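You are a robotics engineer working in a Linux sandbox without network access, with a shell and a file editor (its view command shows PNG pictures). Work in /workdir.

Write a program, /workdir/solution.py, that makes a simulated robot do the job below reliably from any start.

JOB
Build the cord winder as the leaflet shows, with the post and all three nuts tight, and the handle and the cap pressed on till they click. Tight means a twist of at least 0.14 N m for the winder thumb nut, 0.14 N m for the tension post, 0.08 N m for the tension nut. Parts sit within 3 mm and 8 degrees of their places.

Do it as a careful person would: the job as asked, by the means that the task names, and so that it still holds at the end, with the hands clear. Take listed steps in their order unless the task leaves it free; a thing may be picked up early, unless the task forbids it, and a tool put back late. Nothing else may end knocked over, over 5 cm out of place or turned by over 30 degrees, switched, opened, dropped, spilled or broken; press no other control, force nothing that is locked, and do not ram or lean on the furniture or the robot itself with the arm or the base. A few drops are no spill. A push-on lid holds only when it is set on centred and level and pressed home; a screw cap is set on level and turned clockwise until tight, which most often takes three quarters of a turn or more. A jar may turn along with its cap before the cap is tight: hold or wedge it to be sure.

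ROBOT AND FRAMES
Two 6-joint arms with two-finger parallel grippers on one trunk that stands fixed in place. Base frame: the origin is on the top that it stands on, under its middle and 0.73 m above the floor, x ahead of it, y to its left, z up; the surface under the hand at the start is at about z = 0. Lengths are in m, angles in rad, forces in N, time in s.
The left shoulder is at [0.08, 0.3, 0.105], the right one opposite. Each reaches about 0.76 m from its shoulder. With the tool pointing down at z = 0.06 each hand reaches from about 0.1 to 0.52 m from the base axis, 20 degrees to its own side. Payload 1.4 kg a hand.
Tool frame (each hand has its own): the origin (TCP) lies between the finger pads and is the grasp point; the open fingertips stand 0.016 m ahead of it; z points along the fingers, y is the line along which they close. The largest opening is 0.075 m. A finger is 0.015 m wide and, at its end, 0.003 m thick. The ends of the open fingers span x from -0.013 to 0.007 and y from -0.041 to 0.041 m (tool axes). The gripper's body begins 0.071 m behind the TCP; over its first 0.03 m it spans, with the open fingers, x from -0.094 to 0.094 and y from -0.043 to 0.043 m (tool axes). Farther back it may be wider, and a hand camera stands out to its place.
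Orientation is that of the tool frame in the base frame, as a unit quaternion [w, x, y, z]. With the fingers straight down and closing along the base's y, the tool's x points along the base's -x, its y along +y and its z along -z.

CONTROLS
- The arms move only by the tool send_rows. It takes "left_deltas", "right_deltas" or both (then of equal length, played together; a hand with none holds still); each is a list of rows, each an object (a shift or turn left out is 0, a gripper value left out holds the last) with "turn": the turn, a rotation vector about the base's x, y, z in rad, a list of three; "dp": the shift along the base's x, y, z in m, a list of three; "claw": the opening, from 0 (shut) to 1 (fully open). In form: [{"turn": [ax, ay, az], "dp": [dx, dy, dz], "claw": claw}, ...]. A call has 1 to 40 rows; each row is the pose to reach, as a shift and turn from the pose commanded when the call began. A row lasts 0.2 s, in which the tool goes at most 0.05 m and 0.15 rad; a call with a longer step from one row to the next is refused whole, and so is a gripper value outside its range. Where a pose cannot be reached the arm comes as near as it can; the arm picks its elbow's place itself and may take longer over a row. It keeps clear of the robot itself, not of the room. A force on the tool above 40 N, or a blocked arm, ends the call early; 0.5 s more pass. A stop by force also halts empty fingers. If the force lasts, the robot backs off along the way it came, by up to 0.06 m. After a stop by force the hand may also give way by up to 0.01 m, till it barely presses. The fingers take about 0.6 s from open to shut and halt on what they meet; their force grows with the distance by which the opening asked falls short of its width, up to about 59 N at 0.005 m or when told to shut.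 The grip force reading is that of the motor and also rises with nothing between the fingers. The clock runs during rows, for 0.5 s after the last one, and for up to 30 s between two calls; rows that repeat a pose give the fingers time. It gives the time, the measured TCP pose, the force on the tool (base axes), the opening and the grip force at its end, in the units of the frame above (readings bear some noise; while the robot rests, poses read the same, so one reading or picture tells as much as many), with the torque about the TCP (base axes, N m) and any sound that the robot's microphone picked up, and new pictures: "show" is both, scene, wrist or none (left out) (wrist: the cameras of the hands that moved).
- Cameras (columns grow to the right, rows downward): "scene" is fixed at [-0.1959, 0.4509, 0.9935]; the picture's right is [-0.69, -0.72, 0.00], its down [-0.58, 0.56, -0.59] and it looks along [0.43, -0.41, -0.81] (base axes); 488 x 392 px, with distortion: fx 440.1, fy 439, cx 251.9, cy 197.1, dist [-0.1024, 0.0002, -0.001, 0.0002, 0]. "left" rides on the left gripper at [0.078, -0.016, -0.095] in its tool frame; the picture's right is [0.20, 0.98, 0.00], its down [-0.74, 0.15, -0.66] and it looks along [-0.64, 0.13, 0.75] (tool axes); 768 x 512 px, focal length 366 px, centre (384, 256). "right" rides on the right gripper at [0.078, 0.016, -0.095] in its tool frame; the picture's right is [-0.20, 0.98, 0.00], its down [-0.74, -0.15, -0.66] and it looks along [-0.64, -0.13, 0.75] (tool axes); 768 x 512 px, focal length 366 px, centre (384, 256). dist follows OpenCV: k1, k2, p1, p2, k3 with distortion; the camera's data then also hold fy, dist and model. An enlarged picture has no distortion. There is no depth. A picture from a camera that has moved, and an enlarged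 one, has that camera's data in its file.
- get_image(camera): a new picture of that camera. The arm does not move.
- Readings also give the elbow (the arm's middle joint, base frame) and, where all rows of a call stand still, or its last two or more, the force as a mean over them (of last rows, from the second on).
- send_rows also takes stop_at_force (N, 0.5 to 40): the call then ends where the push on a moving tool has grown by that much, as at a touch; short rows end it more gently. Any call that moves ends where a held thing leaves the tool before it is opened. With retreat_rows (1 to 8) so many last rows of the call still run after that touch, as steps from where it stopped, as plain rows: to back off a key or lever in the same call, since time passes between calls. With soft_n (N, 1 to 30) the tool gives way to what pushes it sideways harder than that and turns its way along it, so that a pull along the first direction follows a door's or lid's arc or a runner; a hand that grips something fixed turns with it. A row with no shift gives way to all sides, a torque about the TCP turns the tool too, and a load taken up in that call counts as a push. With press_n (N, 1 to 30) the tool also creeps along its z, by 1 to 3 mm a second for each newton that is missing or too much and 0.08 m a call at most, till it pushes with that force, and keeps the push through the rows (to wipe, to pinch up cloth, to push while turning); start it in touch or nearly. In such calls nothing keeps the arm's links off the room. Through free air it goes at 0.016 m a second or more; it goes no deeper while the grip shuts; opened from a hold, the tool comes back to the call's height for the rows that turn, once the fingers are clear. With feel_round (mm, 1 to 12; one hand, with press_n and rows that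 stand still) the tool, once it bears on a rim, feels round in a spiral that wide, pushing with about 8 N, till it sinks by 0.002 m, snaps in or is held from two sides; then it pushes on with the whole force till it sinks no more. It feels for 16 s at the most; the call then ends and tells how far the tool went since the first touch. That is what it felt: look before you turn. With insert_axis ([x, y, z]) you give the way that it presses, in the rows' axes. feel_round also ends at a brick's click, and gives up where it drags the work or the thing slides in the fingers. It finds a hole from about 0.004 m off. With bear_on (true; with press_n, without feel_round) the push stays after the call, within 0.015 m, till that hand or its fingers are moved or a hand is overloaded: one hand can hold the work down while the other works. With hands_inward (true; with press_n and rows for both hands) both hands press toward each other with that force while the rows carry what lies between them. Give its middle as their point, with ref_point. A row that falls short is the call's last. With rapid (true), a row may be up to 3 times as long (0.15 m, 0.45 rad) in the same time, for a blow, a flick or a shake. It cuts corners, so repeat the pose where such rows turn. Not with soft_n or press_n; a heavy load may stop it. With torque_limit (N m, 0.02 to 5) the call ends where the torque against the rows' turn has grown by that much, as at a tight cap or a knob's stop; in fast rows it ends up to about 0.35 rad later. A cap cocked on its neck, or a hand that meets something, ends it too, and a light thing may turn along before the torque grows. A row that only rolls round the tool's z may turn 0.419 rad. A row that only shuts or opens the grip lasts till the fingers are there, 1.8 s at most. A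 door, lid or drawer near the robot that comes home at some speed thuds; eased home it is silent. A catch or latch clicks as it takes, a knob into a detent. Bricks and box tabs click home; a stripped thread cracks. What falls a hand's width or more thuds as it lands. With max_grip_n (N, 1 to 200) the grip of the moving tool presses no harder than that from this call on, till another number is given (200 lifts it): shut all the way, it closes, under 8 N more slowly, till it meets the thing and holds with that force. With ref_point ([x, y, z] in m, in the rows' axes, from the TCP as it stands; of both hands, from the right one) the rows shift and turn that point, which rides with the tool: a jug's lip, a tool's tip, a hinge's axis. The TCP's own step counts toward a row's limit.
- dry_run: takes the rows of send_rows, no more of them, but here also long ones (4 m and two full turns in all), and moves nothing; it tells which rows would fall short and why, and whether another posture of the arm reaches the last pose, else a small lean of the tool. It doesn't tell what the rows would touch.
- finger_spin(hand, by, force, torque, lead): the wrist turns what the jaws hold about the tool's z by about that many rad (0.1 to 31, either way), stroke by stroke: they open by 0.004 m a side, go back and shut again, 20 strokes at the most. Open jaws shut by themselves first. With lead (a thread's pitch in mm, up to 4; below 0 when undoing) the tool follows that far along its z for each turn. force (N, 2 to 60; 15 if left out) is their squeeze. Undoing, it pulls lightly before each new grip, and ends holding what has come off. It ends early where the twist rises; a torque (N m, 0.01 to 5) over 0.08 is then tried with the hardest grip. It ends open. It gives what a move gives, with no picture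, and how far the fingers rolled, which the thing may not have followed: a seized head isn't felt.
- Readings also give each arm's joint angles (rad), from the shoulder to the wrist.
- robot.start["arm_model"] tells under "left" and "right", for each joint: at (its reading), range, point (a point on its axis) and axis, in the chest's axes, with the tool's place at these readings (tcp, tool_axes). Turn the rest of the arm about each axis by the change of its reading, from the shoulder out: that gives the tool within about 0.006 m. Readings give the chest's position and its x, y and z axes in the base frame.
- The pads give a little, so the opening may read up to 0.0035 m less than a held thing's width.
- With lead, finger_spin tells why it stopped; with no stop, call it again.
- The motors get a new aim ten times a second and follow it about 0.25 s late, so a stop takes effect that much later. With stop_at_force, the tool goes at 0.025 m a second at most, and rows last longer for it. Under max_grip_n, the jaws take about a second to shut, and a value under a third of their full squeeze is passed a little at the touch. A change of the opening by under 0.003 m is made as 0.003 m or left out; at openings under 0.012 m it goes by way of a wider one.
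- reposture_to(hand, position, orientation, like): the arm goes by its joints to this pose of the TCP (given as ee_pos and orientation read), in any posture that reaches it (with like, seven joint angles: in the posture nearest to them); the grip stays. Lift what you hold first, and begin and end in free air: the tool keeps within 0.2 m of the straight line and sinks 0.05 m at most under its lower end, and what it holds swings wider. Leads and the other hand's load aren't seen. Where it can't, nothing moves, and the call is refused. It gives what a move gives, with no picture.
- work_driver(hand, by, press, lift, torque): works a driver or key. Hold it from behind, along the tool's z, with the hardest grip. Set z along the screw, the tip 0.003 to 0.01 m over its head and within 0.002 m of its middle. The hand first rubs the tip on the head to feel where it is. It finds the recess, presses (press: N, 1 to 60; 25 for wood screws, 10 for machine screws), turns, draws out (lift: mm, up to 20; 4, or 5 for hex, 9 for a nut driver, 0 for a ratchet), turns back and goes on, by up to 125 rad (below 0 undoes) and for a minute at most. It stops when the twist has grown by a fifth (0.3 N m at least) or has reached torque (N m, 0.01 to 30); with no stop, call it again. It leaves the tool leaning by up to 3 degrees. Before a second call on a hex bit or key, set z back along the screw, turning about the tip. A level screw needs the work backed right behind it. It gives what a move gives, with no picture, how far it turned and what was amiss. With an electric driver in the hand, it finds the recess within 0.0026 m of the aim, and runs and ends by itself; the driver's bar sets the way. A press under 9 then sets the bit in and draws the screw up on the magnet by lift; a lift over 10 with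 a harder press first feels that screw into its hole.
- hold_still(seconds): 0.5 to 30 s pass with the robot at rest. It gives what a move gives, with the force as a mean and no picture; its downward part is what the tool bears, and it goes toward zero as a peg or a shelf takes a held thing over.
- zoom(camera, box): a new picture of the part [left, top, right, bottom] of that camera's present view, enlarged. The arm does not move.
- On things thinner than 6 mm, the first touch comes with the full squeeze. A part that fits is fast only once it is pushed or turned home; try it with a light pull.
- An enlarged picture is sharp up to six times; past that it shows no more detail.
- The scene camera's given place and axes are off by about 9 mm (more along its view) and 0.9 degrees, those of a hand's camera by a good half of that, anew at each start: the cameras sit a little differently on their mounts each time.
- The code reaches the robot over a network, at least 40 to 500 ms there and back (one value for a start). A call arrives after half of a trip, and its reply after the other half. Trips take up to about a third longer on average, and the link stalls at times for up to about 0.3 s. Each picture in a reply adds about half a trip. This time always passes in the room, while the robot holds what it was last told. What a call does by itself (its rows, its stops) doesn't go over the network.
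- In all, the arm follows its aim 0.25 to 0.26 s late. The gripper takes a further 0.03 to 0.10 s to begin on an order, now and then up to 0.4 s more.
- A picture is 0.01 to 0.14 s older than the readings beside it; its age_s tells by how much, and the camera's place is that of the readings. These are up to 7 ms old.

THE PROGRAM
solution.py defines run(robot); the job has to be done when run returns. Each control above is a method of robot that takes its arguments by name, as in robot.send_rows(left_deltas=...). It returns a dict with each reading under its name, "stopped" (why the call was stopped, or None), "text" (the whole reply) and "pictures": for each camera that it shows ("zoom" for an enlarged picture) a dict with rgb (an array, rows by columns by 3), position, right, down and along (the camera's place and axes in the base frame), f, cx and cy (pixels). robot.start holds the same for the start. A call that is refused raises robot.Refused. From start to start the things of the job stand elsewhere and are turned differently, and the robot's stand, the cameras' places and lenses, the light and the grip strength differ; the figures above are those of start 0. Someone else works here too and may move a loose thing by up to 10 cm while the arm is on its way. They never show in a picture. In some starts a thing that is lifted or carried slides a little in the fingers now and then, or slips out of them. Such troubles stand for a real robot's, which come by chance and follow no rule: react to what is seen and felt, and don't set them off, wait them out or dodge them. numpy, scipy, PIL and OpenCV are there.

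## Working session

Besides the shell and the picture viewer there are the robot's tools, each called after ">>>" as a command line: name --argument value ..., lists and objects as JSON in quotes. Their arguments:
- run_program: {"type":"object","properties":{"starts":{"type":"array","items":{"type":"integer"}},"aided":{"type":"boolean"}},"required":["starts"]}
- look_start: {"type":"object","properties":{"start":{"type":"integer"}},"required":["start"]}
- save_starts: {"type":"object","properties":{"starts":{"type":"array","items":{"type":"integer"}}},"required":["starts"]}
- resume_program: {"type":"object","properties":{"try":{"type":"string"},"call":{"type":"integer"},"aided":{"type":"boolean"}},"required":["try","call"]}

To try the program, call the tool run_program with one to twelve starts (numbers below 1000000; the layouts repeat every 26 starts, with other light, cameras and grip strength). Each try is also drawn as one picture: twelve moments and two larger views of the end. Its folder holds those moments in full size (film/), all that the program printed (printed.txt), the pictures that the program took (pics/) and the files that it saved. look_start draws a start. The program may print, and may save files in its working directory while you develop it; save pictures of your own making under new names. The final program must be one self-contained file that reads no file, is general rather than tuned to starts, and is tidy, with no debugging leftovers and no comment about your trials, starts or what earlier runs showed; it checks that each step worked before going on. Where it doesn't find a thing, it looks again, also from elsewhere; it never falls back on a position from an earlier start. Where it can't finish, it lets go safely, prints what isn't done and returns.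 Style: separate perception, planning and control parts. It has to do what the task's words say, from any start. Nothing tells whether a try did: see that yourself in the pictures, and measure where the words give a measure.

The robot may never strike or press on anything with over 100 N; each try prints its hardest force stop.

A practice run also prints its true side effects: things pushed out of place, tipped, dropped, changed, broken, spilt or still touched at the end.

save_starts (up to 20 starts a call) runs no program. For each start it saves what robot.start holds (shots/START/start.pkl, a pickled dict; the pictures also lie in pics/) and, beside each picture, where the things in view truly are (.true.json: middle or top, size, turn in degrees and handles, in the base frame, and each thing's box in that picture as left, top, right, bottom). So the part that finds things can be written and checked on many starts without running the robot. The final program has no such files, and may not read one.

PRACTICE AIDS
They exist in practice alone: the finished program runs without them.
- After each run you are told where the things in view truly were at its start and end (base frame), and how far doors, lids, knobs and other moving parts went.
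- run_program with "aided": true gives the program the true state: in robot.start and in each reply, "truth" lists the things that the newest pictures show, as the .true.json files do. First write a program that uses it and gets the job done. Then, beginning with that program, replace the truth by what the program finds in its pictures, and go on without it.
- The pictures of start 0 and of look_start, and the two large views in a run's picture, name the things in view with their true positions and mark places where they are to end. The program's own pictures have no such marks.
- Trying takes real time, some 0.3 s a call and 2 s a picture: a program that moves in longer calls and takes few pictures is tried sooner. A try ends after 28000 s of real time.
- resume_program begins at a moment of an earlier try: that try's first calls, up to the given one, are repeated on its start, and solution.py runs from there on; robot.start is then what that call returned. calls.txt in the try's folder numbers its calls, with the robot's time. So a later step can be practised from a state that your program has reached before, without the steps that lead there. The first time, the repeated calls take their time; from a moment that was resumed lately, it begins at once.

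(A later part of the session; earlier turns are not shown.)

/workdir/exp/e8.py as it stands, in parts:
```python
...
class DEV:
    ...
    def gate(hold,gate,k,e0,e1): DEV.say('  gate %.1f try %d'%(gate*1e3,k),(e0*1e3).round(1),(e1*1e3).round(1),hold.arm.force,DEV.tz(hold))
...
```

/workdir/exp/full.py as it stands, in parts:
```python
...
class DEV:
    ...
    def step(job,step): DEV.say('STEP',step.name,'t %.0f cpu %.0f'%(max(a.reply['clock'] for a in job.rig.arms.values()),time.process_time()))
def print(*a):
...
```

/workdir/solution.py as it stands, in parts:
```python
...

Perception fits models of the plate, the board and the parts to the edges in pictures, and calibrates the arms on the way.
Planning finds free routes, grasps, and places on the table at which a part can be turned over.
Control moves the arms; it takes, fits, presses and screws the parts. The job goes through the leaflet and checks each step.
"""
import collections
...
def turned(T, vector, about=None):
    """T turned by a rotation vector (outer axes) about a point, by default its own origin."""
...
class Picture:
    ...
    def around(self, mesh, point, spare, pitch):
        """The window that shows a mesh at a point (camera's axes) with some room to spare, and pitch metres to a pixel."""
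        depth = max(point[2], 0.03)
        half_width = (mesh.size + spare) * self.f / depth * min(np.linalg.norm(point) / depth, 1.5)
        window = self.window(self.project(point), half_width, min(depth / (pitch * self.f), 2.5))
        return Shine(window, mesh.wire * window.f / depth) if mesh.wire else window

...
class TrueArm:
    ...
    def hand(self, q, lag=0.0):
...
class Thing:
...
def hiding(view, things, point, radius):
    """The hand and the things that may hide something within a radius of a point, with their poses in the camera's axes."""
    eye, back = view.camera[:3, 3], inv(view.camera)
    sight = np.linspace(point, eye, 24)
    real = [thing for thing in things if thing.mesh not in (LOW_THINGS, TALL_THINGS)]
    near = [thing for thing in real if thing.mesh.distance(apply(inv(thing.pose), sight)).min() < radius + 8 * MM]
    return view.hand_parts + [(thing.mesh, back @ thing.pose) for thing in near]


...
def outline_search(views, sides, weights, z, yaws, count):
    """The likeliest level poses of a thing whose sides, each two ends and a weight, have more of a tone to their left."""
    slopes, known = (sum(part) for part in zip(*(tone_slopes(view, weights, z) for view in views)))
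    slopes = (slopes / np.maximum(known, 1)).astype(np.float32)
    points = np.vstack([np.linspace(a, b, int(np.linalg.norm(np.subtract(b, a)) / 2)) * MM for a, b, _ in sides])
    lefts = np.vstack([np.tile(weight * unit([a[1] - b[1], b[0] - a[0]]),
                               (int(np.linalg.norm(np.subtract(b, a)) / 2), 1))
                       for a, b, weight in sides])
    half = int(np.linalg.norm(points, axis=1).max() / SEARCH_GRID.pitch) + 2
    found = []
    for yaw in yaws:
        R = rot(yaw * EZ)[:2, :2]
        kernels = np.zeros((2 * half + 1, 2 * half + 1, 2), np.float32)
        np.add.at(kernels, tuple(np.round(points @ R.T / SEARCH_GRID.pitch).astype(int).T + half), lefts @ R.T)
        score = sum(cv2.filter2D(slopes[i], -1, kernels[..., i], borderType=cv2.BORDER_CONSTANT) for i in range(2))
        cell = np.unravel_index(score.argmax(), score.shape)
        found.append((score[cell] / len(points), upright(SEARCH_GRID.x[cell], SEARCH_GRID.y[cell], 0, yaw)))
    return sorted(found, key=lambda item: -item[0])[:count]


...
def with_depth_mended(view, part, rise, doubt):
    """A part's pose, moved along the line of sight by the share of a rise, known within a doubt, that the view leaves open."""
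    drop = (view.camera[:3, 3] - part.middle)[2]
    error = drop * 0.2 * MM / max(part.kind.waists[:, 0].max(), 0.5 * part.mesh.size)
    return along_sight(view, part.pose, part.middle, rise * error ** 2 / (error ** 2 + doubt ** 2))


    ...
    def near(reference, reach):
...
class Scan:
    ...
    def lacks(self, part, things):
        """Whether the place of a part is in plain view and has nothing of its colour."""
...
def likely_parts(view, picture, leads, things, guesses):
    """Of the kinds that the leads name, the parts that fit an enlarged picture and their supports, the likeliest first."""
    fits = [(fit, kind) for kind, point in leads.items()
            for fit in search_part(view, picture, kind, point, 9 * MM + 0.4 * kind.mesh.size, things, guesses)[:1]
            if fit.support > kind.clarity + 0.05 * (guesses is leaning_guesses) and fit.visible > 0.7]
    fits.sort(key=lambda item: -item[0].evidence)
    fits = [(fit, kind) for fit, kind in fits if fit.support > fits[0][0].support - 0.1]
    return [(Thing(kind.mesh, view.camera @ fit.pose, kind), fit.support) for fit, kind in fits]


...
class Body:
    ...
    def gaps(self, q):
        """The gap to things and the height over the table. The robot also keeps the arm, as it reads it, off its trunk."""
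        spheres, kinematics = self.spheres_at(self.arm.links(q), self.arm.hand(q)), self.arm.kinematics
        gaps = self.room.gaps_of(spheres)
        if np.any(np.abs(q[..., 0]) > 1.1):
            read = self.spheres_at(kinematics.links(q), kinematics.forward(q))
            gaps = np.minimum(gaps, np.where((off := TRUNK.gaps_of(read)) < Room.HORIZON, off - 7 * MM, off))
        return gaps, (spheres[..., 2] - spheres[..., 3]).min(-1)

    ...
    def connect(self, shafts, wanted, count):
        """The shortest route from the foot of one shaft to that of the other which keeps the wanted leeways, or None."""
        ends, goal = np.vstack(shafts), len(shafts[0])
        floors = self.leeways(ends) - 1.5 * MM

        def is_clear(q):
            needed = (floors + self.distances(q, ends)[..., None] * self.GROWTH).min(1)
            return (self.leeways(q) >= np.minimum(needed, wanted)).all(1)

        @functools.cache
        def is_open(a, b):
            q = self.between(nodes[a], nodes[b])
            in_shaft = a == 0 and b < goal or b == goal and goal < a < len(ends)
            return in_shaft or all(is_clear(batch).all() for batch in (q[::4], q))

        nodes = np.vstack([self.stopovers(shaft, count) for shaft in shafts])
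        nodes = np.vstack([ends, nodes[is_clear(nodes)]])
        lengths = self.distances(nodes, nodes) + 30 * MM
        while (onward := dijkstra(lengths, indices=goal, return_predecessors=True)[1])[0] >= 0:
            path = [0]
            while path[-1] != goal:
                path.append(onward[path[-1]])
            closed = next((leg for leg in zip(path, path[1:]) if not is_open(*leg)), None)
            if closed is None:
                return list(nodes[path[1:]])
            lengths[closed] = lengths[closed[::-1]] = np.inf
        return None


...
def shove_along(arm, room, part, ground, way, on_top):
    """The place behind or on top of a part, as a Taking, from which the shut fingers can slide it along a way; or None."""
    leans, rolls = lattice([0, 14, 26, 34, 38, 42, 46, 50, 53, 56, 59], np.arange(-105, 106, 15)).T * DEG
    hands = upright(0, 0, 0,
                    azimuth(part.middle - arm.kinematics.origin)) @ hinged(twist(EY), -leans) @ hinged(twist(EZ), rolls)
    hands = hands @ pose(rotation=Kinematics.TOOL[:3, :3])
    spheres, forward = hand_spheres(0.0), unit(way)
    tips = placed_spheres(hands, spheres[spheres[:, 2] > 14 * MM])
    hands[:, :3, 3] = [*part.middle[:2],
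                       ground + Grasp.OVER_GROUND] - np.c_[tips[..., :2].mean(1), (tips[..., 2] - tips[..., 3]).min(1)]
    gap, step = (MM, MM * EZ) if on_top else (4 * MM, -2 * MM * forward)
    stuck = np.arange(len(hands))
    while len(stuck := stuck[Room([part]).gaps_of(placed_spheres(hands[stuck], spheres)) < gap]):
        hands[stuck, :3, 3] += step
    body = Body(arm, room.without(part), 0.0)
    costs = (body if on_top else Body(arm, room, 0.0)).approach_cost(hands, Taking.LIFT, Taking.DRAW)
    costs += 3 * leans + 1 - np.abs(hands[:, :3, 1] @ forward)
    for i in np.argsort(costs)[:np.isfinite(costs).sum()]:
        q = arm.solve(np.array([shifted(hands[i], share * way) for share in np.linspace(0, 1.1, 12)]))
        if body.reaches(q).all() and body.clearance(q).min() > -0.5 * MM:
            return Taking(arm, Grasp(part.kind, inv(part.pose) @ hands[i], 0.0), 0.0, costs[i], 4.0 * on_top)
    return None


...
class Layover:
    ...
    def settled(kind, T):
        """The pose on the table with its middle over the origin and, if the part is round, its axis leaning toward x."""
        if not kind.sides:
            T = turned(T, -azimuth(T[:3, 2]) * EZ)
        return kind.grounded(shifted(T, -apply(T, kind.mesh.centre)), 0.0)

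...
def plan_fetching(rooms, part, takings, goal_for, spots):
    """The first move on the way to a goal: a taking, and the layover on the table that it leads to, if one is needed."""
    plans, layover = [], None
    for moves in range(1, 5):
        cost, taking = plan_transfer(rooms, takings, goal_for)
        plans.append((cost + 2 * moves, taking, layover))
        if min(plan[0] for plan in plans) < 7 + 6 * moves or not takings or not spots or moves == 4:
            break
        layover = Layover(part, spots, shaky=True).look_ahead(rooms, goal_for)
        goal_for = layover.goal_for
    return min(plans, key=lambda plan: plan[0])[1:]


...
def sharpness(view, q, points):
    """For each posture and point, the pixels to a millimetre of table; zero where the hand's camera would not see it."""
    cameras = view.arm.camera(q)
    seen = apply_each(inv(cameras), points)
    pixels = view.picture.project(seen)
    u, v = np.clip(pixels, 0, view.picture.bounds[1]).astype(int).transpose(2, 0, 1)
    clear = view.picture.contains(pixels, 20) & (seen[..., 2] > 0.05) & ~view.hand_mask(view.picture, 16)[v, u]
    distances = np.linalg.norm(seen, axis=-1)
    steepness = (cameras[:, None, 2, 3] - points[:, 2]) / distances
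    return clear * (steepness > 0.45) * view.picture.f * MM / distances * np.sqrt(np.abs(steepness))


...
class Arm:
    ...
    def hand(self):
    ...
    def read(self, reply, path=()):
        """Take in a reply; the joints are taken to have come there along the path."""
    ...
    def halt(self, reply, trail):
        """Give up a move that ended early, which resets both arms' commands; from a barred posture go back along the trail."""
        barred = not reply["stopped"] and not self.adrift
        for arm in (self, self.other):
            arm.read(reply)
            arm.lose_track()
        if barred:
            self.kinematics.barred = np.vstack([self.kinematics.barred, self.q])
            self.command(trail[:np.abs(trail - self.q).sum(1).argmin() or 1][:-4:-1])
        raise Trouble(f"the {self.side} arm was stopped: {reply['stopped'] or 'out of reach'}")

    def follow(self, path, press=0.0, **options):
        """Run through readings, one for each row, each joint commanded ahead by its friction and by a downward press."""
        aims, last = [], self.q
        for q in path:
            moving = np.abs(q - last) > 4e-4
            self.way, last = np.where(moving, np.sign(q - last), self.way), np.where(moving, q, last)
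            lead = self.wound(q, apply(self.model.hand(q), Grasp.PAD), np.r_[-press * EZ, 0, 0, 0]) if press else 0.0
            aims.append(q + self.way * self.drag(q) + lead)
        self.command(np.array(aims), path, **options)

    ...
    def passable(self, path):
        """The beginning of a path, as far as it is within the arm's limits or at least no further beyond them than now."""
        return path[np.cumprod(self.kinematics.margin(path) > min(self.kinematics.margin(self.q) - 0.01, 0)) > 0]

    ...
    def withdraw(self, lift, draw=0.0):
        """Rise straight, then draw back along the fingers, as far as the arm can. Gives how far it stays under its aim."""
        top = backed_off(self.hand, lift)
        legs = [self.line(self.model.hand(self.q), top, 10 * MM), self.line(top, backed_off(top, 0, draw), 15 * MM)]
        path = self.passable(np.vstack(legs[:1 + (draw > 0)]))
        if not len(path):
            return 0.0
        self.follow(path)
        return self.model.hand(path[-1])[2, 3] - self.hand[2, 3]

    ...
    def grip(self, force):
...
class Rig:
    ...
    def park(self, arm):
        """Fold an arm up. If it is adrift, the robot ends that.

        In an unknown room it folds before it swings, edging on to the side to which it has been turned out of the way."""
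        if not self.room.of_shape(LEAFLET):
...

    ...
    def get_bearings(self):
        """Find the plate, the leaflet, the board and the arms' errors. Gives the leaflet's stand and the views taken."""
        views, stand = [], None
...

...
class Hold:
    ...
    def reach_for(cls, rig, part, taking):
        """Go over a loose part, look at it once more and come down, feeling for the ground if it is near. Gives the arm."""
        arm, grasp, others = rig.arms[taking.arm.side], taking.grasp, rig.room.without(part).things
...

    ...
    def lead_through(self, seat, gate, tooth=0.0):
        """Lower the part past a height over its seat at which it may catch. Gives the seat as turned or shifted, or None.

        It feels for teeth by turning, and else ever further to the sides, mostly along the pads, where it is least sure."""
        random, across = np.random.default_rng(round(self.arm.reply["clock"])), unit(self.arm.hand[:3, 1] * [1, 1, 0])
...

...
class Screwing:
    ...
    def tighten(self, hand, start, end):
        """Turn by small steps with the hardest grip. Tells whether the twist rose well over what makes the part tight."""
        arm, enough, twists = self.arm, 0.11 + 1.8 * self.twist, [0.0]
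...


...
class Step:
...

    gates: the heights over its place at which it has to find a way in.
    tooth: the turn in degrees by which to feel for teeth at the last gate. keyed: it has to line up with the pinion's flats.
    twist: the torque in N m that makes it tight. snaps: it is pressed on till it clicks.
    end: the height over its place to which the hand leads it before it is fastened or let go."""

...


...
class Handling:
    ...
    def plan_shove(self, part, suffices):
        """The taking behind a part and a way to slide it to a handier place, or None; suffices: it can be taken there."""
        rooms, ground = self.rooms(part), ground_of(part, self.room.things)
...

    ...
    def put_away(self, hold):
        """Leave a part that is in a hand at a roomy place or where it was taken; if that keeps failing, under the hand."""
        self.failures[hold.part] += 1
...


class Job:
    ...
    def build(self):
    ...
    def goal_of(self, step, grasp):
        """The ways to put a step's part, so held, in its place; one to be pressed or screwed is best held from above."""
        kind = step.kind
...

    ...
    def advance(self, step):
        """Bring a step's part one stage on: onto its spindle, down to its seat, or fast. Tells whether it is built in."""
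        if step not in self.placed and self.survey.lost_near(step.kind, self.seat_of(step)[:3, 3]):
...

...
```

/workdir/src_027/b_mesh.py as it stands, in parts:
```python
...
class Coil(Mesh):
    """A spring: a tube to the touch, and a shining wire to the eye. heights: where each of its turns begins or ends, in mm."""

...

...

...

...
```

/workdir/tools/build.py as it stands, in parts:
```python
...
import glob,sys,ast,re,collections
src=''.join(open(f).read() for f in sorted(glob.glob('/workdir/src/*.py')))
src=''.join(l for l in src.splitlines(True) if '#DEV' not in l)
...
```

```bash
cd /workdir && cat > /tmp/short.py <<'EOF'
import glob
pairs = [
("Perception fits models of the plate, the board and the parts to the edges in pictures, and calibrates the arms on the way.",
 "Perception fits models of the plate, the board and the parts to the edges in pictures, and calibrates the arms."),
("Control moves the arms; it takes, fits, presses and screws the parts. The job goes through the leaflet and checks each step.",
 "Control moves the arms; it takes, fits, presses and screws the parts.\nThe job goes through the leaflet and checks each step."),
("A spring: a tube to the touch, and a shining wire to the eye. heights: where each of its turns begins or ends, in mm.",
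 "A spring: a tube to the touch, a shining wire to the eye. heights: where each turn begins or ends, in mm."),
("The window that shows a mesh at a point (camera's axes) with some room to spare, and pitch metres to a pixel.",
 "The window that shows a mesh at a point (camera's axes) with room to spare, at pitch metres a pixel."),
("The hand and the things that may hide something within a radius of a point, with their poses in the camera's axes.",
 "The hand and the things that may hide something within a radius of a point, posed in the camera's axes."),
("The likeliest level poses of a thing whose sides, each two ends and a weight, have more of a tone to their left.",
 "The likeliest level poses of a thing whose sides (two ends and a weight) have more of a tone to their left."),
("A part's pose, moved along the line of sight by the share of a rise, known within a doubt, that the view leaves open.",
 "A pose, moved along the line of sight by the share of a rise (known within a doubt) that the view leaves open."),
("Of the kinds that the leads name, the parts that fit an enlarged picture and their supports, the likeliest first.",
 "The parts of the leads' kinds that fit an enlarged picture, and their supports, the likeliest first."),
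("The gap to things and the height over the table. The robot also keeps the arm, as it reads it, off its trunk.",
 "The gap to things and the height over the table. The robot also keeps the arm, as read, off its trunk."),
("The shortest route from the foot of one shaft to that of the other which keeps the wanted leeways, or None.",
 "The shortest route between the feet of two shafts that keeps the wanted leeways, or None."),
("The place behind or on top of a part, as a Taking, from which the shut fingers can slide it along a way; or None.",
 "The Taking behind or on top of a part from which the shut fingers can slide it along a way, or None."),
("The pose on the table with its middle over the origin and, if the part is round, its axis leaning toward x.",
 "The pose on the table with its middle over the origin and the axis of a round part leaning toward x."),
("The first move on the way to a goal: a taking, and the layover on the table that it leads to, if one is needed.",
 "The first move toward a goal: a taking, and the layover on the table that it leads to, if one is needed."),
("For each posture and point, the pixels to a millimetre of table; zero where the hand's camera would not see it.",
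 "For each posture and point, the pixels to a millimetre of table; zero where the camera would not see it."),
("Give up a move that ended early, which resets both arms' commands; from a barred posture go back along the trail.",
 "Give up a move that ended early, which resets both arms' commands; leave a barred posture by the trail."),
("Run through readings, one for each row, each joint commanded ahead by its friction and by a downward press.",
 "Run through readings, one a row, each joint commanded ahead by its friction and by a downward press."),
("The beginning of a path, as far as it is within the arm's limits or at least no further beyond them than now.",
 "The beginning of a path, as far as it is within the arm's limits or no further beyond them than now."),
("Rise straight, then draw back along the fingers, as far as the arm can. Gives how far it stays under its aim.",
 "Rise straight, then draw back along the fingers, as far as the arm can. Gives the height that it lacks."),
("In an unknown room it folds before it swings, edging on to the side to which it has been turned out of the way.",
 "In an unknown room it folds before it swings, edging on to the side to which it has been turned."),
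("Find the plate, the leaflet, the board and the arms' errors. Gives the leaflet's stand and the views taken.",
 "Find the plate, the leaflet, the board and the arms' errors. Gives the leaflet's stand and the views."),
("Go over a loose part, look at it once more and come down, feeling for the ground if it is near. Gives the arm.",
 "Go over a loose part, look at it again and come down, feeling for the ground if it is near. Gives the arm."),
("Lower the part past a height over its seat at which it may catch. Gives the seat as turned or shifted, or None.",
 "Lower the part past a height at which it may catch. Gives the seat as turned or shifted, or None."),
("It feels for teeth by turning, and else ever further to the sides, mostly along the pads, where it is least sure.",
 "It feels for teeth by turning, else ever further sideways, mostly along the pads, where it is least sure."),
("Turn by small steps with the hardest grip. Tells whether the twist rose well over what makes the part tight.",
 "Turn by small steps with the hardest grip. Tells whether the twist rose well over what counts as tight."),
("tooth: the turn in degrees by which to feel for teeth at the last gate. keyed: it has to line up with the pinion's flats.",
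 "tooth: the turn in degrees by which to feel for teeth at the last gate.\n    keyed: it has to line up with the pinion's flats."),
("The taking behind a part and a way to slide it to a handier place, or None; suffices: it can be taken there.",
 "The taking behind a part and a way to a handier place, or None; suffices: it can be taken there."),
("Leave a part that is in a hand at a roomy place or where it was taken; if that keeps failing, under the hand.",
 "Leave a held part at a roomy place or where it was taken; if that keeps failing, under the hand."),
("The ways to put a step's part, so held, in its place; one to be pressed or screwed is best held from above.",
 "The ways to put a step's part, so held, in place; one to be pressed or screwed is best held from above."),
("Bring a step's part one stage on: onto its spindle, down to its seat, or fast. Tells whether it is built in.",
 "Bring a step's part one stage on: onto its spindle, down to its seat, or fast. Tells whether it is done."),
]
files = glob.glob('src/*.py') + ['tools/build.py']
for a, b in pairs:
    n = 0
    for f in files:
        s = open(f).read()
        if a in s:
            n += s.count(a)
            open(f, 'w').write(s.replace(a, b))
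    if n != 1: print(n, a[:60])
EOF
python /tmp/short.py; python tools/build.py /workdir/solution.py | tail -3; awk 'length>120 {print FNR": "$0}' solution.py; sed -n 178,190p src/b_mesh.py
```

```text
unused arg hides eye
undefined set()
3586 lines; longest 120 over 130: 0 over 120: 0
    """A spring: a tube to the touch, a shining wire to the eye. heights: where each turn begins or ends, in mm."""

    wire, phases = 0.9 * MM, hinged(twist(EZ), full_circle(6))

    def __init__(self, radius, heights):
        super().__init__(tube(radius - 0.4, radius + 0.4, 0, heights[0] + heights[-1], 20))
        self.radius, self.heights, self.pitches = radius, heights, np.array([0.25, 0.12, 0.2]) * MM

    def hides(self, eye, points):
        return np.zeros(len(points), bool)

    def edge_points(self, eye, count):
        turns = np.linspace(0, len(self.heights) - 1, count)
```

```bash
cd /workdir && cp solution.py final_028.py && rm -rf src_027 && cp -r src src_028 && python -c "
import importlib.util
s=importlib.util.spec_from_file_location('s','/workdir/solution.py'); m=importlib.util.module_from_spec(s); s.loader.exec_module(m); print(m.run)" && rm -rf __pycache__ && df -h /workdir | tail -1
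```

```text
<function run at 0x7f2b3dc55080>
/dev/vda        252G  7.9G   74G  10% /
```

>>> run_program --starts '[25,66,67,70,71,72,73,74,127,137,140,143]'

```text
start 25: the program ran to its end; ended at 2055 s after 1146 calls; force stops 0; side effects: none; picture: runs/028_start25/film.png
truly, at the start (base frame, m): crank wheel middle [0.163, 0.072, 0.031], turned 118.0 degrees; idler gear middle [0.3, 0.288, 0.01], turned 86.0 degrees; reel pinion middle [0.228, -0.131, 0.035], turned -4.0 degrees; drive flange middle [0.361, -0.32, 0.006], turned -139.0 degrees; top flange middle [0.4, -0.114, 0.02], turned 10.0 degrees; tension disc middle [0.494, -0.276, 0.02], turned -45.0 degrees; tension disc middle [0.54, -0.322, 0.023], turned -45.0 degrees; cord guide middle [0.666, -0.284, 0.041], turned -45.0 degrees; winder thumb nut middle [0.301, -0.052, 0.021], turned 158.0 degrees; idler cap middle [0.343, 0.021, 0.006], turned -116.0 degrees; crank handle middle [0.227, 0.149, 0.009], turned 76.0 degrees; winder thumb nut middle [0.558, -0.144, 0.011], turned -64.0 degrees; tension post middle [0.667, -0.168, 0.009], turned 173.0 degrees; tension nut middle [0.714, -0.415, 0.007], turned 160.0 degrees; winder parts board middle [0.56, -0.285, 0.013], turned -45.0 degrees; cord winder leaflet middle [0.512, 0.097, 0.133], turned -47.0 degrees
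truly, at the end (base frame, m): crank wheel middle [0.279, -0.024, 0.047], turned -48.0 degrees; idler gear middle [0.329, -0.075, 0.026], turned 56.0 degrees; reel pinion middle [0.357, -0.103, 0.051], turned 43.0 degrees; drive flange middle [0.357, -0.104, 0.036], turned -76.0 degrees; reel core middle [0.357, -0.104, 0.058], turned -134.0 degrees; top flange middle [0.357, -0.104, 0.08], turned -48.0 degrees; tension disc middle [0.402, -0.147, 0.049], turned -31.0 degrees; tension disc middle [0.401, -0.147, 0.054], turned -15.0 degrees; tension spring middle [0.401, -0.147, 0.059], turned 166.0 degrees; cord guide middle [0.433, -0.178, 0.031], turned -45.0 degrees; winder thumb nut middle [0.286, -0.032, 0.062], turned -52.0 degrees; idler cap middle [0.329, -0.075, 0.042], turned 83.0 degrees; crank handle middle [0.253, 0.005, 0.072], turned 165.0 degrees; winder thumb nut middle [0.358, -0.103, 0.094], turned -98.0 degrees; tension post middle [0.402, -0.147, 0.041], turned -76.0 degrees; tension nut middle [0.402, -0.147, 0.073], turned -161.0 degrees
Trying again, as the thumb nut is not where it was
Trying again, as the thumb nut is not where it was
The cord winder is built.

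start 66: the program ran to its end; ended at 2360 s after 1071 calls; force stops 0; side effects: none; picture: runs/028_start66/film.png
truly, at the start (base frame, m): crank wheel middle [0.1, -0.159, 0.031], turned -160.0 degrees; idler gear middle [0.485, 0.021, 0.01], turned 10.0 degrees; reel pinion middle [0.434, -0.236, 0.035], turned 50.0 degrees; drive flange middle [0.433, -0.396, 0.006], turned -14.0 degrees; reel core middle [0.202, -0.264, 0.022], turned 11.0 degrees; top flange middle [0.325, -0.42, 0.009], turned -12.0 degrees; tension disc middle [0.304, -0.495, 0.02], turned -90.0 degrees; tension disc middle [0.304, -0.56, 0.023], turned -90.0 degrees; tension spring middle [0.211, -0.478, 0.007], turned -146.0 degrees; cord guide middle [0.42, -0.622, 0.041], turned -90.0 degrees; winder thumb nut middle [0.291, -0.229, 0.021], turned 102.0 degrees; idler cap middle [0.322, -0.057, 0.006], turned 29.0 degrees; crank handle middle [0.385, -0.019, 0.009], turned 3.0 degrees; winder thumb nut middle [0.258, -0.399, 0.007], turned -91.0 degrees; tension post middle [0.256, -0.533, 0.021], turned 40.0 degrees; tension nut middle [0.488, -0.607, 0.007], turned 127.0 degrees
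truly, at the end (base frame, m): crank wheel middle [0.329, -0.165, 0.047], turned -83.0 degrees; idler gear middle [0.33, -0.236, 0.026], turned -90.0 degrees; reel pinion middle [0.33, -0.276, 0.051], turned 45.0 degrees; drive flange middle [0.33, -0.276, 0.036], turned 104.0 degrees; reel core middle [0.33, -0.275, 0.058], turned -171.0 degrees; top flange middle [0.33, -0.276, 0.08], turned -133.0 degrees; tension disc middle [0.33, -0.338, 0.049], turned 105.0 degrees; tension disc middle [0.33, -0.338, 0.054], turned 105.0 degrees; tension spring middle [0.33, -0.338, 0.059], turned 173.0 degrees; cord guide middle [0.33, -0.382, 0.031], turned -91.0 degrees; winder thumb nut middle [0.33, -0.175, 0.062], turned -74.0 degrees; idler cap middle [0.33, -0.235, 0.042], turned 6.0 degrees; crank handle middle [0.324, -0.126, 0.072], turned -63.0 degrees; winder thumb nut middle [0.33, -0.276, 0.094], turned -118.0 degrees; tension post middle [0.33, -0.338, 0.041], turned -138.0 degrees; tension nut middle [0.33, -0.338, 0.073], turned -171.0 degrees
Trying again, as the crank handle is not where it was
The cord winder is built.

start 67: the program ran to its end; ended at 2077 s after 1107 calls; force stops 0; side effects: none; picture: runs/028_start67/film.png
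truly, at the start (base frame, m): idler gear middle [0.208, -0.206, 0.01], turned -88.0 degrees; reel pinion middle [0.22, -0.04, 0.035], turned 135.0 degrees; drive flange middle [0.158, -0.629, 0.006], turned -129.0 degrees; reel core middle [0.306, -0.249, 0.036], turned -38.0 degrees; top flange middle [0.518, -0.702, 0.006], turned 112.0 degrees; tension disc middle [0.327, -0.473, 0.02], turned -96.0 degrees; tension disc middle [0.32, -0.537, 0.023], turned -96.0 degrees; tension spring middle [0.184, -0.465, 0.007], turned 127.0 degrees; cord guide middle [0.43, -0.61, 0.041], turned -96.0 degrees; winder thumb nut middle [0.279, -0.68, 0.007], turned -4.0 degrees; idler cap middle [0.042, -0.097, 0.006], turned -50.0 degrees; crank handle middle [0.313, -0.029, 0.009], turned 107.0 degrees; winder thumb nut middle [0.443, -0.393, 0.007], turned -131.0 degrees; tension post middle [0.329, -0.626, 0.017], turned -62.0 degrees; tension nut middle [0.335, -0.339, 0.021], turned -127.0 degrees; winder parts board middle [0.362, -0.529, 0.013], turned -96.0 degrees
truly, at the end (base frame, m): crank wheel middle [0.335, -0.166, 0.047], turned -121.0 degrees; idler gear middle [0.33, -0.236, 0.026], turned -89.0 degrees; reel pinion middle [0.33, -0.276, 0.051], turned 70.0 degrees; drive flange middle [0.33, -0.276, 0.036], turned -49.0 degrees; reel core middle [0.33, -0.276, 0.058], turned 79.0 degrees; top flange middle [0.33, -0.276, 0.08], turned 85.0 degrees; tension disc middle [0.33, -0.338, 0.049], turned -75.0 degrees; tension disc middle [0.33, -0.338, 0.054], turned -44.0 degrees; tension spring middle [0.33, -0.338, 0.059], turned -123.0 degrees; cord guide middle [0.33, -0.382, 0.031], turned -90.0 degrees; winder thumb nut middle [0.33, -0.276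, 0.094], turned -76.0 degrees; idler cap middle [0.33, -0.235, 0.042], turned 29.0 degrees; crank handle middle [0.356, -0.132, 0.072], turned 157.0 degrees; winder thumb nut middle [0.33, -0.175, 0.062], turned -89.0 degrees; tension post middle [0.33, -0.338, 0.041], turned -109.0 degrees; tension nut middle [0.33, -0.338, 0.073], turned 101.0 degrees
Trying again, as the idler gear is not where it was
Trying again, as the idler gear does not go down
The cord winder is built.

start 70: the program ran to its end; ended at 1977 s after 1044 calls; force stops 0; side effects: none; picture: runs/028_start70/film.png
truly, at the start (base frame, m): crank wheel middle [0.353, 0.522, 0.031], turned 169.0 degrees; idler gear middle [0.167, 0.072, 0.01], turned -21.0 degrees; reel pinion middle [0.251, 0.303, 0.035], turned 67.0 degrees; drive flange middle [0.446, 0.003, 0.006], turned -141.0 degrees; reel core middle [0.43, -0.163, 0.034], turned -173.0 degrees; top flange middle [0.3, -0.344, 0.006], turned 42.0 degrees; tension disc middle [0.276, -0.094, 0.02], turned -90.0 degrees; tension disc middle [0.277, -0.159, 0.023], turned -90.0 degrees; cord guide middle [0.393, -0.22, 0.041], turned -90.0 degrees; winder thumb nut middle [0.467, 0.166, 0.007], turned -123.0 degrees; idler cap middle [0.099, 0.463, 0.006], turned 105.0 degrees; crank handle middle [0.432, 0.277, 0.009], turned -42.0 degrees; tension post middle [0.175, -0.191, 0.009], turned -167.0 degrees; tension nut middle [0.453, -0.296, 0.007], turned -53.0 degrees; winder parts board middle [0.318, -0.146, 0.013], turned -90.0 degrees; cord cone middle [0.64, -0.295, 0.083], turned -90.0 degrees
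truly, at the end (base frame, m): crank wheel middle [0.329, 0.235, 0.047], turned -84.0 degrees; idler gear middle [0.33, 0.164, 0.026], turned -141.0 degrees; drive flange middle [0.331, 0.125, 0.036], turned 96.0 degrees; reel core middle [0.33, 0.124, 0.058], turned -123.0 degrees; top flange middle [0.33, 0.125, 0.08], turned 39.0 degrees; tension disc middle [0.33, 0.062, 0.049], turned 91.0 degrees; tension disc middle [0.33, 0.062, 0.054], turned -59.0 degrees; tension spring middle [0.331, 0.062, 0.059], turned -70.0 degrees; cord guide middle [0.33, 0.018, 0.031], turned -90.0 degrees; winder thumb nut middle [0.33, 0.225, 0.062], turned 32.0 degrees; idler cap middle [0.33, 0.165, 0.042], turned 26.0 degrees; crank handle middle [0.325, 0.274, 0.072], turned 111.0 degrees; winder thumb nut middle [0.33, 0.124, 0.094], turned 17.0 degrees; tension post middle [0.33, 0.062, 0.041], turned 156.0 degrees; tension nut middle [0.33, 0.062, 0.073], turned 5.0 degrees; winder parts board middle [0.317, -0.146, 0.013], turned -90.0 degrees
Trying again, as the idler gear is not where it was
Trying again, as there is no room to turn the tension nut
The cord winder is built.

start 71: the program ran to its end; ended at 2123 s after 1088 calls; force stops 0; side effects: none; picture: runs/028_start71/film.png
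truly, at the start (base frame, m): crank wheel middle [0.07, -0.097, 0.031], turned 62.0 degrees; idler gear middle [0.248, 0.084, 0.01], turned -150.0 degrees; reel pinion middle [0.189, -0.138, 0.035], turned -93.0 degrees; drive flange middle [0.417, -0.035, 0.006], turned 7.0 degrees; reel core middle [0.469, -0.196, 0.022], turned 135.0 degrees; top flange middle [0.268, -0.163, 0.006], turned -29.0 degrees; tension disc middle [0.515, -0.282, 0.02], turned -47.0 degrees; tension disc middle [0.559, -0.33, 0.023], turned -47.0 degrees; cord guide middle [0.686, -0.296, 0.041], turned -47.0 degrees; winder thumb nut middle [0.452, -0.101, 0.007], turned 2.0 degrees; idler cap middle [0.132, 0.178, 0.006], turned -85.0 degrees; crank handle middle [0.173, 0.019, 0.009], turned 89.0 degrees; winder thumb nut middle [0.475, -0.361, 0.009], turned -122.0 degrees; tension post middle [0.481, -0.091, 0.009], turned -11.0 degrees; tension nut middle [0.296, -0.236, 0.007], turned -174.0 degrees; winder parts board middle [0.581, -0.293, 0.013], turned -47.0 degrees
truly, at the end (base frame, m): crank wheel middle [0.278, -0.026, 0.047], turned -36.0 degrees; idler gear middle [0.329, -0.074, 0.026], turned 8.0 degrees; reel pinion middle [0.357, -0.103, 0.051], turned -180.0 degrees; drive flange middle [0.357, -0.104, 0.036], turned -119.0 degrees; reel core middle [0.357, -0.104, 0.058], turned 133.0 degrees; top flange middle [0.357, -0.103, 0.08], turned 17.0 degrees; tension disc middle [0.402, -0.147, 0.049], turned -18.0 degrees; tension disc middle [0.401, -0.147, 0.054], turned -3.0 degrees; tension spring middle [0.401, -0.147, 0.059], turned -31.0 degrees; cord guide middle [0.433, -0.178, 0.031], turned -45.0 degrees; winder thumb nut middle [0.358, -0.103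, 0.094], turned -145.0 degrees; idler cap middle [0.329, -0.075, 0.042], turned 91.0 degrees; crank handle middle [0.246, -0.002, 0.072], turned 165.0 degrees; winder thumb nut middle [0.286, -0.032, 0.062], turned 2.0 degrees; tension post middle [0.402, -0.147, 0.041], turned -105.0 degrees; tension nut middle [0.402, -0.147, 0.073], turned -174.0 degrees
Trying again, as the fingers did not close on the thumb nut
The cord winder is built.

start 72: the program ran to its end; ended at 1842 s after 1047 calls; force stops 0; side effects: none; picture: runs/028_start72/film.png
truly, at the start (base frame, m): crank wheel middle [0.372, 0.167, 0.031], turned -137.0 degrees; idler gear middle [0.185, -0.26, 0.01], turned 12.0 degrees; reel pinion middle [0.158, 0.192, 0.035], turned 54.0 degrees; drive flange middle [0.25, -0.103, 0.006], turned 143.0 degrees; reel core middle [0.179, -0.104, 0.022], turned -54.0 degrees; top flange middle [0.422, -0.312, 0.006], turned -82.0 degrees; tension disc middle [0.176, -0.53, 0.023], turned -66.0 degrees; idler cap middle [0.218, 0.119, 0.006], turned 172.0 degrees; crank handle middle [0.424, -0.101, 0.009], turned -175.0 degrees; winder thumb nut middle [0.456, -0.239, 0.007], turned 4.0 degrees; tension post middle [0.361, -0.539, 0.013], turned 28.0 degrees; tension nut middle [0.402, -0.57, 0.007], turned -138.0 degrees; cord winder leaflet middle [0.61, -0.099, 0.133], turned -90.0 degrees; winder parts board middle [0.208, -0.502, 0.013], turned -66.0 degrees; cord cone middle [0.65, -0.48, 0.083], turned -90.0 degrees; cord cone middle [0.64, -0.595, 0.083], turned -90.0 degrees
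truly, at the end (base frame, m): crank wheel middle [0.33, -0.065, 0.047], turned -90.0 degrees; idler gear middle [0.33, -0.136, 0.026], turned 47.0 degrees; reel pinion middle [0.33, -0.176, 0.051], turned -36.0 degrees; drive flange middle [0.33, -0.176, 0.036], turned 143.0 degrees; reel core middle [0.329, -0.176, 0.058], turned -14.0 degrees; top flange middle [0.33, -0.176, 0.08], turned 35.0 degrees; tension disc middle [0.33, -0.238, 0.049], turned -146.0 degrees; tension disc middle [0.33, -0.238, 0.054], turned -43.0 degrees; tension spring middle [0.33, -0.237, 0.059], turned 33.0 degrees; cord guide middle [0.33, -0.282, 0.031], turned -90.0 degrees; winder thumb nut middle [0.33, -0.075, 0.062], turned -93.0 degrees; idler cap middle [0.33, -0.135, 0.042], turned -11.0 degrees; crank handle middle [0.33, -0.025, 0.072], turned 48.0 degrees; winder thumb nut middle [0.33, -0.176, 0.094], turned 171.0 degrees; tension post middle [0.33, -0.238, 0.041], turned -80.0 degrees; tension nut middle [0.33, -0.238, 0.073], turned 113.0 degrees
The cord winder is built.

start 73: the program ran to its end; ended at 1998 s after 1095 calls; force stops 0; side effects: none; picture: runs/028_start73/film.png
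truly, at the start (base frame, m): crank wheel middle [0.238, 0.137, 0.031], turned 149.0 degrees; idler gear middle [0.403, 0.042, 0.01], turned 44.0 degrees; reel pinion middle [0.113, 0.021, 0.035], turned 142.0 degrees; drive flange middle [0.658, -0.414, 0.006], turned -18.0 degrees; reel core middle [0.33, -0.121, 0.036], turned -148.0 degrees; top flange middle [0.275, -0.188, 0.006], turned -42.0 degrees; tension disc middle [0.494, -0.276, 0.02], turned -45.0 degrees; tension disc middle [0.54, -0.322, 0.023], turned -45.0 degrees; tension spring middle [0.397, -0.323, 0.007], turned 111.0 degrees; cord guide middle [0.666, -0.284, 0.041], turned -45.0 degrees; winder thumb nut middle [0.454, -0.221, 0.007], turned -74.0 degrees; crank handle middle [0.231, -0.082, 0.009], turned -79.0 degrees; winder thumb nut middle [0.497, -0.419, 0.007], turned -175.0 degrees; tension post middle [0.375, -0.155, 0.023], turned -125.0 degrees; tension nut middle [0.695, -0.134, 0.007], turned -62.0 degrees; winder parts board middle [0.56, -0.285, 0.013], turned -45.0 degrees
truly, at the end (base frame, m): crank wheel middle [0.279, -0.025, 0.047], turned -42.0 degrees; idler gear middle [0.329, -0.075, 0.026], turned -92.0 degrees; reel pinion middle [0.357, -0.103, 0.051], turned 75.0 degrees; drive flange middle [0.357, -0.103, 0.036], turned 16.0 degrees; reel core middle [0.357, -0.103, 0.058], turned -146.0 degrees; top flange middle [0.357, -0.103, 0.08], turned 59.0 degrees; tension disc middle [0.402, -0.147, 0.049], turned -35.0 degrees; tension disc middle [0.402, -0.147, 0.054], turned -7.0 degrees; tension spring middle [0.402, -0.148, 0.059], turned 118.0 degrees; cord guide middle [0.432, -0.178, 0.031], turned -45.0 degrees; winder thumb nut middle [0.286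, -0.032, 0.062], turned 140.0 degrees; idler cap middle [0.329, -0.075, 0.042], turned -149.0 degrees; crank handle middle [0.25, 0.001, 0.072], turned -169.0 degrees; winder thumb nut middle [0.358, -0.103, 0.094], turned 93.0 degrees; tension post middle [0.402, -0.147, 0.041], turned -109.0 degrees; tension nut middle [0.402, -0.147, 0.073], turned -90.0 degrees
Trying again, as the fingers did not close on the tension spring
The cord winder is built.

start 74: the program ran to its end; ended at 1806 s after 1000 calls; force stops 0; side effects: none; picture: runs/028_start74/film.png
truly, at the start (base frame, m): crank wheel middle [0.093, 0.092, 0.031], turned -167.0 degrees; idler gear middle [0.242, 0.055, 0.01], turned -134.0 degrees; reel pinion middle [0.269, 0.17, 0.035], turned 38.0 degrees; drive flange middle [0.491, -0.197, 0.006], turned -41.0 degrees; reel core middle [0.243, -0.285, 0.022], turned -78.0 degrees; top flange middle [0.242, -0.403, 0.006], turned 146.0 degrees; tension disc middle [0.497, -0.32, 0.02], turned -46.0 degrees; tension disc middle [0.542, -0.367, 0.023], turned -46.0 degrees; tension spring middle [0.453, -0.438, 0.007], turned -28.0 degrees; cord guide middle [0.668, -0.33, 0.041], turned -46.0 degrees; winder thumb nut middle [0.538, -0.534, 0.007], turned 7.0 degrees; winder thumb nut middle [0.443, -0.287, 0.012], turned -136.0 degrees; tension post middle [0.288, -0.138, 0.023], turned 22.0 degrees; tension nut middle [0.638, -0.489, 0.007], turned 7.0 degrees; winder parts board middle [0.563, -0.329, 0.013], turned -46.0 degrees; cord winder leaflet middle [0.548, 0.022, 0.133], turned -42.0 degrees
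truly, at the end (base frame, m): crank wheel middle [0.278, -0.096, 0.047], turned -38.0 degrees; idler gear middle [0.329, -0.145, 0.026], turned 28.0 degrees; drive flange middle [0.357, -0.174, 0.036], turned -5.0 degrees; reel core middle [0.357, -0.173, 0.058], turned -133.0 degrees; top flange middle [0.358, -0.174, 0.08], turned 161.0 degrees; tension disc middle [0.402, -0.218, 0.054], turned 118.0 degrees; cord guide middle [0.657, -0.336, 0.052], turned -49.0 degrees; winder thumb nut middle [0.286, -0.103, 0.062], turned 99.0 degrees; crank handle middle [0.247, -0.072, 0.072], turned 142.0 degrees; tension post middle [0.402, -0.218, 0.041], turned -99.0 degrees; tension nut middle [0.638, -0.489, 0.007], turned 7.0 degrees; winder parts board middle [0.559, -0.33, 0.013], turned -49.0 degrees; cord cone middle [0.799, -0.163, 0.083], turned -45.0 degrees; cord cone middle [0.873, -0.251, 0.083], turned -45.0 degrees; cord cone middle [0.965, -0.322, 0.083], turned -45.0 degrees; cord winder leaflet middle [0.548, 0.022, 0.133], turned -42.0 degrees
Trying again, as the cord guide sticks in its holder
Trying again, as there is no free way for the right arm
Trying again, as the cord guide cannot be left as it is held
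Trying again, as the cord guide cannot be left as it is held
Trying again, as the cord guide cannot be left as it is held
Trying again, as there is no free way for the right arm
Trying again, as there is no free way for the right arm
Trying again, as there is no free way for the right arm
Trying again, as there is no free way for the right arm
Trying again, as there is no free way for the right arm
Trying again, as there is no free way for the right arm
Trying again, as there is no free way for the right arm
Trying again, as there is no free way for the right arm
Trying again, as there is no free way for the right arm
Trying again, as there is no free way for the right arm
Trying again, as there is no free way for the right arm
Trying again, as there is no free way for the right arm
Trying again, as there is no free way for the right arm
Trying again, as there is no free way for the right arm
Trying again, as there is no free way for the right arm
Trying again, as there is no free way for the right arm
Trying again, as there is no free way for the right arm
Trying again, as there is no free way for the right arm
Trying again, as there is no free way for the right arm
Trying again, as there is no free way for the right arm
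Not done: cord guide, tension nut

start 127: the program ran to its end; ended at 1952 s after 1067 calls; force stops 0; side effects: none; picture: runs/028_start127/film.png
truly, at the start (base frame, m): crank wheel middle [0.233, 0.147, 0.031], turned -179.0 degrees; idler gear middle [-0.001, 0.193, 0.01], turned 62.0 degrees; reel pinion middle [0.087, -0.096, 0.035], turned -92.0 degrees; drive flange middle [0.456, -0.078, 0.006], turned 129.0 degrees; reel core middle [0.24, -0.199, 0.022], turned 90.0 degrees; top flange middle [0.655, -0.434, 0.006], turned 105.0 degrees; tension disc middle [0.51, -0.258, 0.02], turned -45.0 degrees; tension disc middle [0.556, -0.304, 0.023], turned -45.0 degrees; tension spring middle [0.588, -0.392, 0.007], turned -125.0 degrees; cord guide middle [0.682, -0.267, 0.041], turned -45.0 degrees; winder thumb nut middle [0.393, -0.145, 0.021], turned 59.0 degrees; crank handle middle [0.102, -0.012, 0.009], turned 81.0 degrees; winder thumb nut middle [0.483, -0.136, 0.007], turned -56.0 degrees; tension post middle [0.576, -0.244, 0.021], turned -25.0 degrees; tension nut middle [0.711, -0.16, 0.007], turned -1.0 degrees; winder parts board middle [0.576, -0.267, 0.013], turned -45.0 degrees
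truly, at the end (base frame, m): crank wheel middle [0.276, -0.034, 0.047], turned 10.0 degrees; idler gear middle [0.329, -0.075, 0.026], turned 65.0 degrees; reel pinion middle [0.358, -0.103, 0.051], turned 146.0 degrees; drive flange middle [0.358, -0.103, 0.036], turned 88.0 degrees; reel core middle [0.358, -0.103, 0.058], turned -75.0 degrees; top flange middle [0.358, -0.103, 0.08], turned 147.0 degrees; tension disc middle [0.401, -0.147, 0.049], turned -16.0 degrees; tension disc middle [0.402, -0.147, 0.054], turned -15.0 degrees; tension spring middle [0.401, -0.147, 0.059], turned -53.0 degrees; cord guide middle [0.433, -0.178, 0.031], turned -45.0 degrees; winder thumb nut middle [0.358, -0.103, 0.094], turned 58.0 degrees; idler cap middle [0.329, -0.075, 0.042], turned 22.0 degrees; crank handle middle [0.238, -0.041, 0.072], turned -62.0 degrees; winder thumb nut middle [0.286, -0.032, 0.062], turned -148.0 degrees; tension post middle [0.402, -0.147, 0.041], turned -83.0 degrees; tension nut middle [0.402, -0.147, 0.073], turned -13.0 degrees
Trying again, as the tension spring cannot be taken as it lies
The cord winder is built.

start 137: the program ran to its end; ended at 1926 s after 1100 calls; force stops 0; side effects: none; picture: runs/028_start137/film.png
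truly, at the start (base frame, m): crank wheel middle [0.446, -0.05, 0.031], turned -137.0 degrees; idler gear middle [0.161, 0.059, 0.01], turned -82.0 degrees; reel pinion middle [0.314, 0.075, 0.035], turned 172.0 degrees; drive flange middle [0.523, -0.459, 0.006], turned -98.0 degrees; reel core middle [0.569, -0.177, 0.022], turned 73.0 degrees; top flange middle [0.395, -0.249, 0.006], turned 95.0 degrees; tension disc middle [0.527, -0.292, 0.02], turned -53.0 degrees; tension disc middle [0.566, -0.344, 0.023], turned -53.0 degrees; tension spring middle [0.38, -0.327, 0.007], turned 138.0 degrees; cord guide middle [0.696, -0.323, 0.041], turned -53.0 degrees; winder thumb nut middle [0.491, -0.116, 0.007], turned 173.0 degrees; idler cap middle [0.266, 0.103, 0.006], turned -155.0 degrees; crank handle middle [0.119, 0.122, 0.009], turned -63.0 degrees; winder thumb nut middle [0.34, -0.299, 0.007], turned 158.0 degrees; tension post middle [0.391, -0.128, 0.023], turned 27.0 degrees; tension nut middle [0.266, -0.15, 0.007], turned -62.0 degrees
truly, at the end (base frame, m): crank wheel middle [0.278, -0.025, 0.047], turned -40.0 degrees; idler gear middle [0.329, -0.074, 0.026], turned 85.0 degrees; reel pinion middle [0.357, -0.103, 0.051], turned 172.0 degrees; drive flange middle [0.357, -0.103, 0.036], turned -11.0 degrees; reel core middle [0.357, -0.102, 0.058], turned 99.0 degrees; top flange middle [0.357, -0.102, 0.08], turned 111.0 degrees; tension disc middle [0.402, -0.147, 0.049], turned 118.0 degrees; tension disc middle [0.402, -0.147, 0.054], turned -16.0 degrees; tension spring middle [0.402, -0.147, 0.059], turned 156.0 degrees; cord guide middle [0.433, -0.178, 0.031], turned -45.0 degrees; winder thumb nut middle [0.358, -0.103, 0.094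], turned 98.0 degrees; idler cap middle [0.329, -0.075, 0.042], turned 162.0 degrees; crank handle middle [0.248, 0.0, 0.072], turned -177.0 degrees; winder thumb nut middle [0.286, -0.032, 0.062], turned 54.0 degrees; tension post middle [0.402, -0.147, 0.041], turned -106.0 degrees; tension nut middle [0.402, -0.147, 0.073], turned -79.0 degrees
The cord winder is built.

start 140: the program ran to its end; ended at 2217 s after 1189 calls; force stops 0; side effects: none; picture: runs/028_start140/film.png
truly, at the start (base frame, m): crank wheel middle [0.086, 0.109, 0.031], turned -11.0 degrees; idler gear middle [0.355, 0.036, 0.01], turned 64.0 degrees; drive flange middle [0.744, -0.226, 0.006], turned -50.0 degrees; reel core middle [0.484, -0.113, 0.022], turned 43.0 degrees; top flange middle [0.255, -0.189, 0.006], turned -12.0 degrees; tension disc middle [0.494, -0.276, 0.02], turned -45.0 degrees; tension disc middle [0.54, -0.322, 0.023], turned -45.0 degrees; tension spring middle [0.682, -0.209, 0.007], turned 5.0 degrees; cord guide middle [0.666, -0.284, 0.041], turned -45.0 degrees; winder thumb nut middle [0.383, -0.356, 0.007], turned -70.0 degrees; crank handle middle [0.175, -0.118, 0.009], turned 38.0 degrees; winder thumb nut middle [0.436, -0.091, 0.007], turned -124.0 degrees; tension post middle [0.451, -0.396, 0.009], turned -126.0 degrees; tension nut middle [0.509, -0.16, 0.007], turned -85.0 degrees; winder parts board middle [0.56, -0.285, 0.013], turned -45.0 degrees; cord winder leaflet middle [0.552, 0.069, 0.133], turned -48.0 degrees
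truly, at the end (base frame, m): crank wheel middle [0.279, -0.025, 0.047], turned -43.0 degrees; idler gear middle [0.329, -0.074, 0.026], turned -108.0 degrees; reel pinion middle [0.358, -0.103, 0.051], turned -137.0 degrees; drive flange middle [0.358, -0.103, 0.036], turned -19.0 degrees; reel core middle [0.357, -0.103, 0.058], turned 56.0 degrees; top flange middle [0.357, -0.102, 0.08], turned 170.0 degrees; tension disc middle [0.402, -0.147, 0.049], turned -17.0 degrees; tension disc middle [0.401, -0.147, 0.054], turned -86.0 degrees; tension spring middle [0.401, -0.147, 0.059], turned 92.0 degrees; cord guide middle [0.433, -0.178, 0.031], turned -45.0 degrees; winder thumb nut middle [0.358, -0.103, 0.094], turned -27.0 degrees; idler cap middle [0.329, -0.075, 0.042], turned 112.0 degrees; winder thumb nut middle [0.286, -0.032, 0.062], turned 132.0 degrees; tension post middle [0.402, -0.147, 0.041], turned -96.0 degrees; tension nut middle [0.402, -0.147, 0.073], turned -67.0 degrees; winder parts board middle [0.561, -0.285, 0.013], turned -46.0 degrees
Trying again, as the right arm cannot reach that far
Trying again, as the right arm cannot reach that far
Trying again, as the right arm cannot reach that far
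Trying again, as the right arm cannot reach that far
Trying again, as the right arm cannot reach that far
Trying again, as the right arm cannot reach that far
Trying again, as the right arm cannot reach that far
Trying again, as the right arm cannot reach that far
Trying again, as the right arm was stopped: stopped in row 12 (right hand): the held thing left the tool; the commanded pose is now the measured one
Trying again, as the right arm was stopped: stopped in row 6 (right hand): the held thing left the tool; the commanded pose is now the measured one
The cord winder is built.

start 143: the program ran to its end; ended at 2020 s after 1149 calls; force stops 0; side effects: none; picture: runs/028_start143/film.png
truly, at the start (base frame, m): idler gear middle [0.128, -0.136, 0.01], turned -137.0 degrees; drive flange middle [0.278, -0.216, 0.006], turned -156.0 degrees; reel core middle [0.565, -0.296, 0.034], turned 131.0 degrees; top flange middle [0.756, -0.272, 0.006], turned 130.0 degrees; tension disc middle [0.422, -0.334, 0.02], turned -41.0 degrees; tension disc middle [0.471, -0.377, 0.023], turned -41.0 degrees; tension spring middle [0.733, -0.349, 0.007], turned 148.0 degrees; cord guide middle [0.594, -0.331, 0.041], turned -41.0 degrees; winder thumb nut middle [0.585, -0.43, 0.007], turned 99.0 degrees; crank handle middle [-0.001, 0.107, 0.009], turned -99.0 degrees; tension post middle [0.375, -0.176, 0.023], turned -112.0 degrees; tension nut middle [0.531, -0.143, 0.007], turned -9.0 degrees; winder parts board middle [0.489, -0.338, 0.013], turned -41.0 degrees; cord winder leaflet middle [0.505, 0.149, 0.133], turned -44.0 degrees
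truly, at the end (base frame, m): crank wheel middle [0.284, -0.022, 0.047], turned -77.0 degrees; idler gear middle [0.329, -0.075, 0.026], turned -82.0 degrees; reel pinion middle [0.358, -0.103, 0.051], turned 64.0 degrees; drive flange middle [0.358, -0.102, 0.036], turned 64.0 degrees; reel core middle [0.358, -0.103, 0.058], turned 177.0 degrees; top flange middle [0.358, -0.102, 0.08], turned 151.0 degrees; tension disc middle [0.402, -0.147, 0.049], turned 144.0 degrees; tension disc middle [0.402, -0.147, 0.054], turned 1.0 degrees; tension spring middle [0.402, -0.148, 0.059], turned 158.0 degrees; cord guide middle [0.433, -0.178, 0.031], turned -44.0 degrees; winder thumb nut middle [0.358, -0.103, 0.094], turned 162.0 degrees; idler cap middle [0.329, -0.075, 0.042], turned -41.0 degrees; crank handle middle [0.275, 0.017, 0.072], turned -150.0 degrees; winder thumb nut middle [0.286, -0.032, 0.062], turned 8.0 degrees; tension post middle [0.402, -0.147, 0.041], turned -80.0 degrees; tension nut middle [0.402, -0.147, 0.073], turned 138.0 degrees
Trying again, as the fingers met something over the tension post
Trying again, as the drive flange is not where it was
The cord winder is built.
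```

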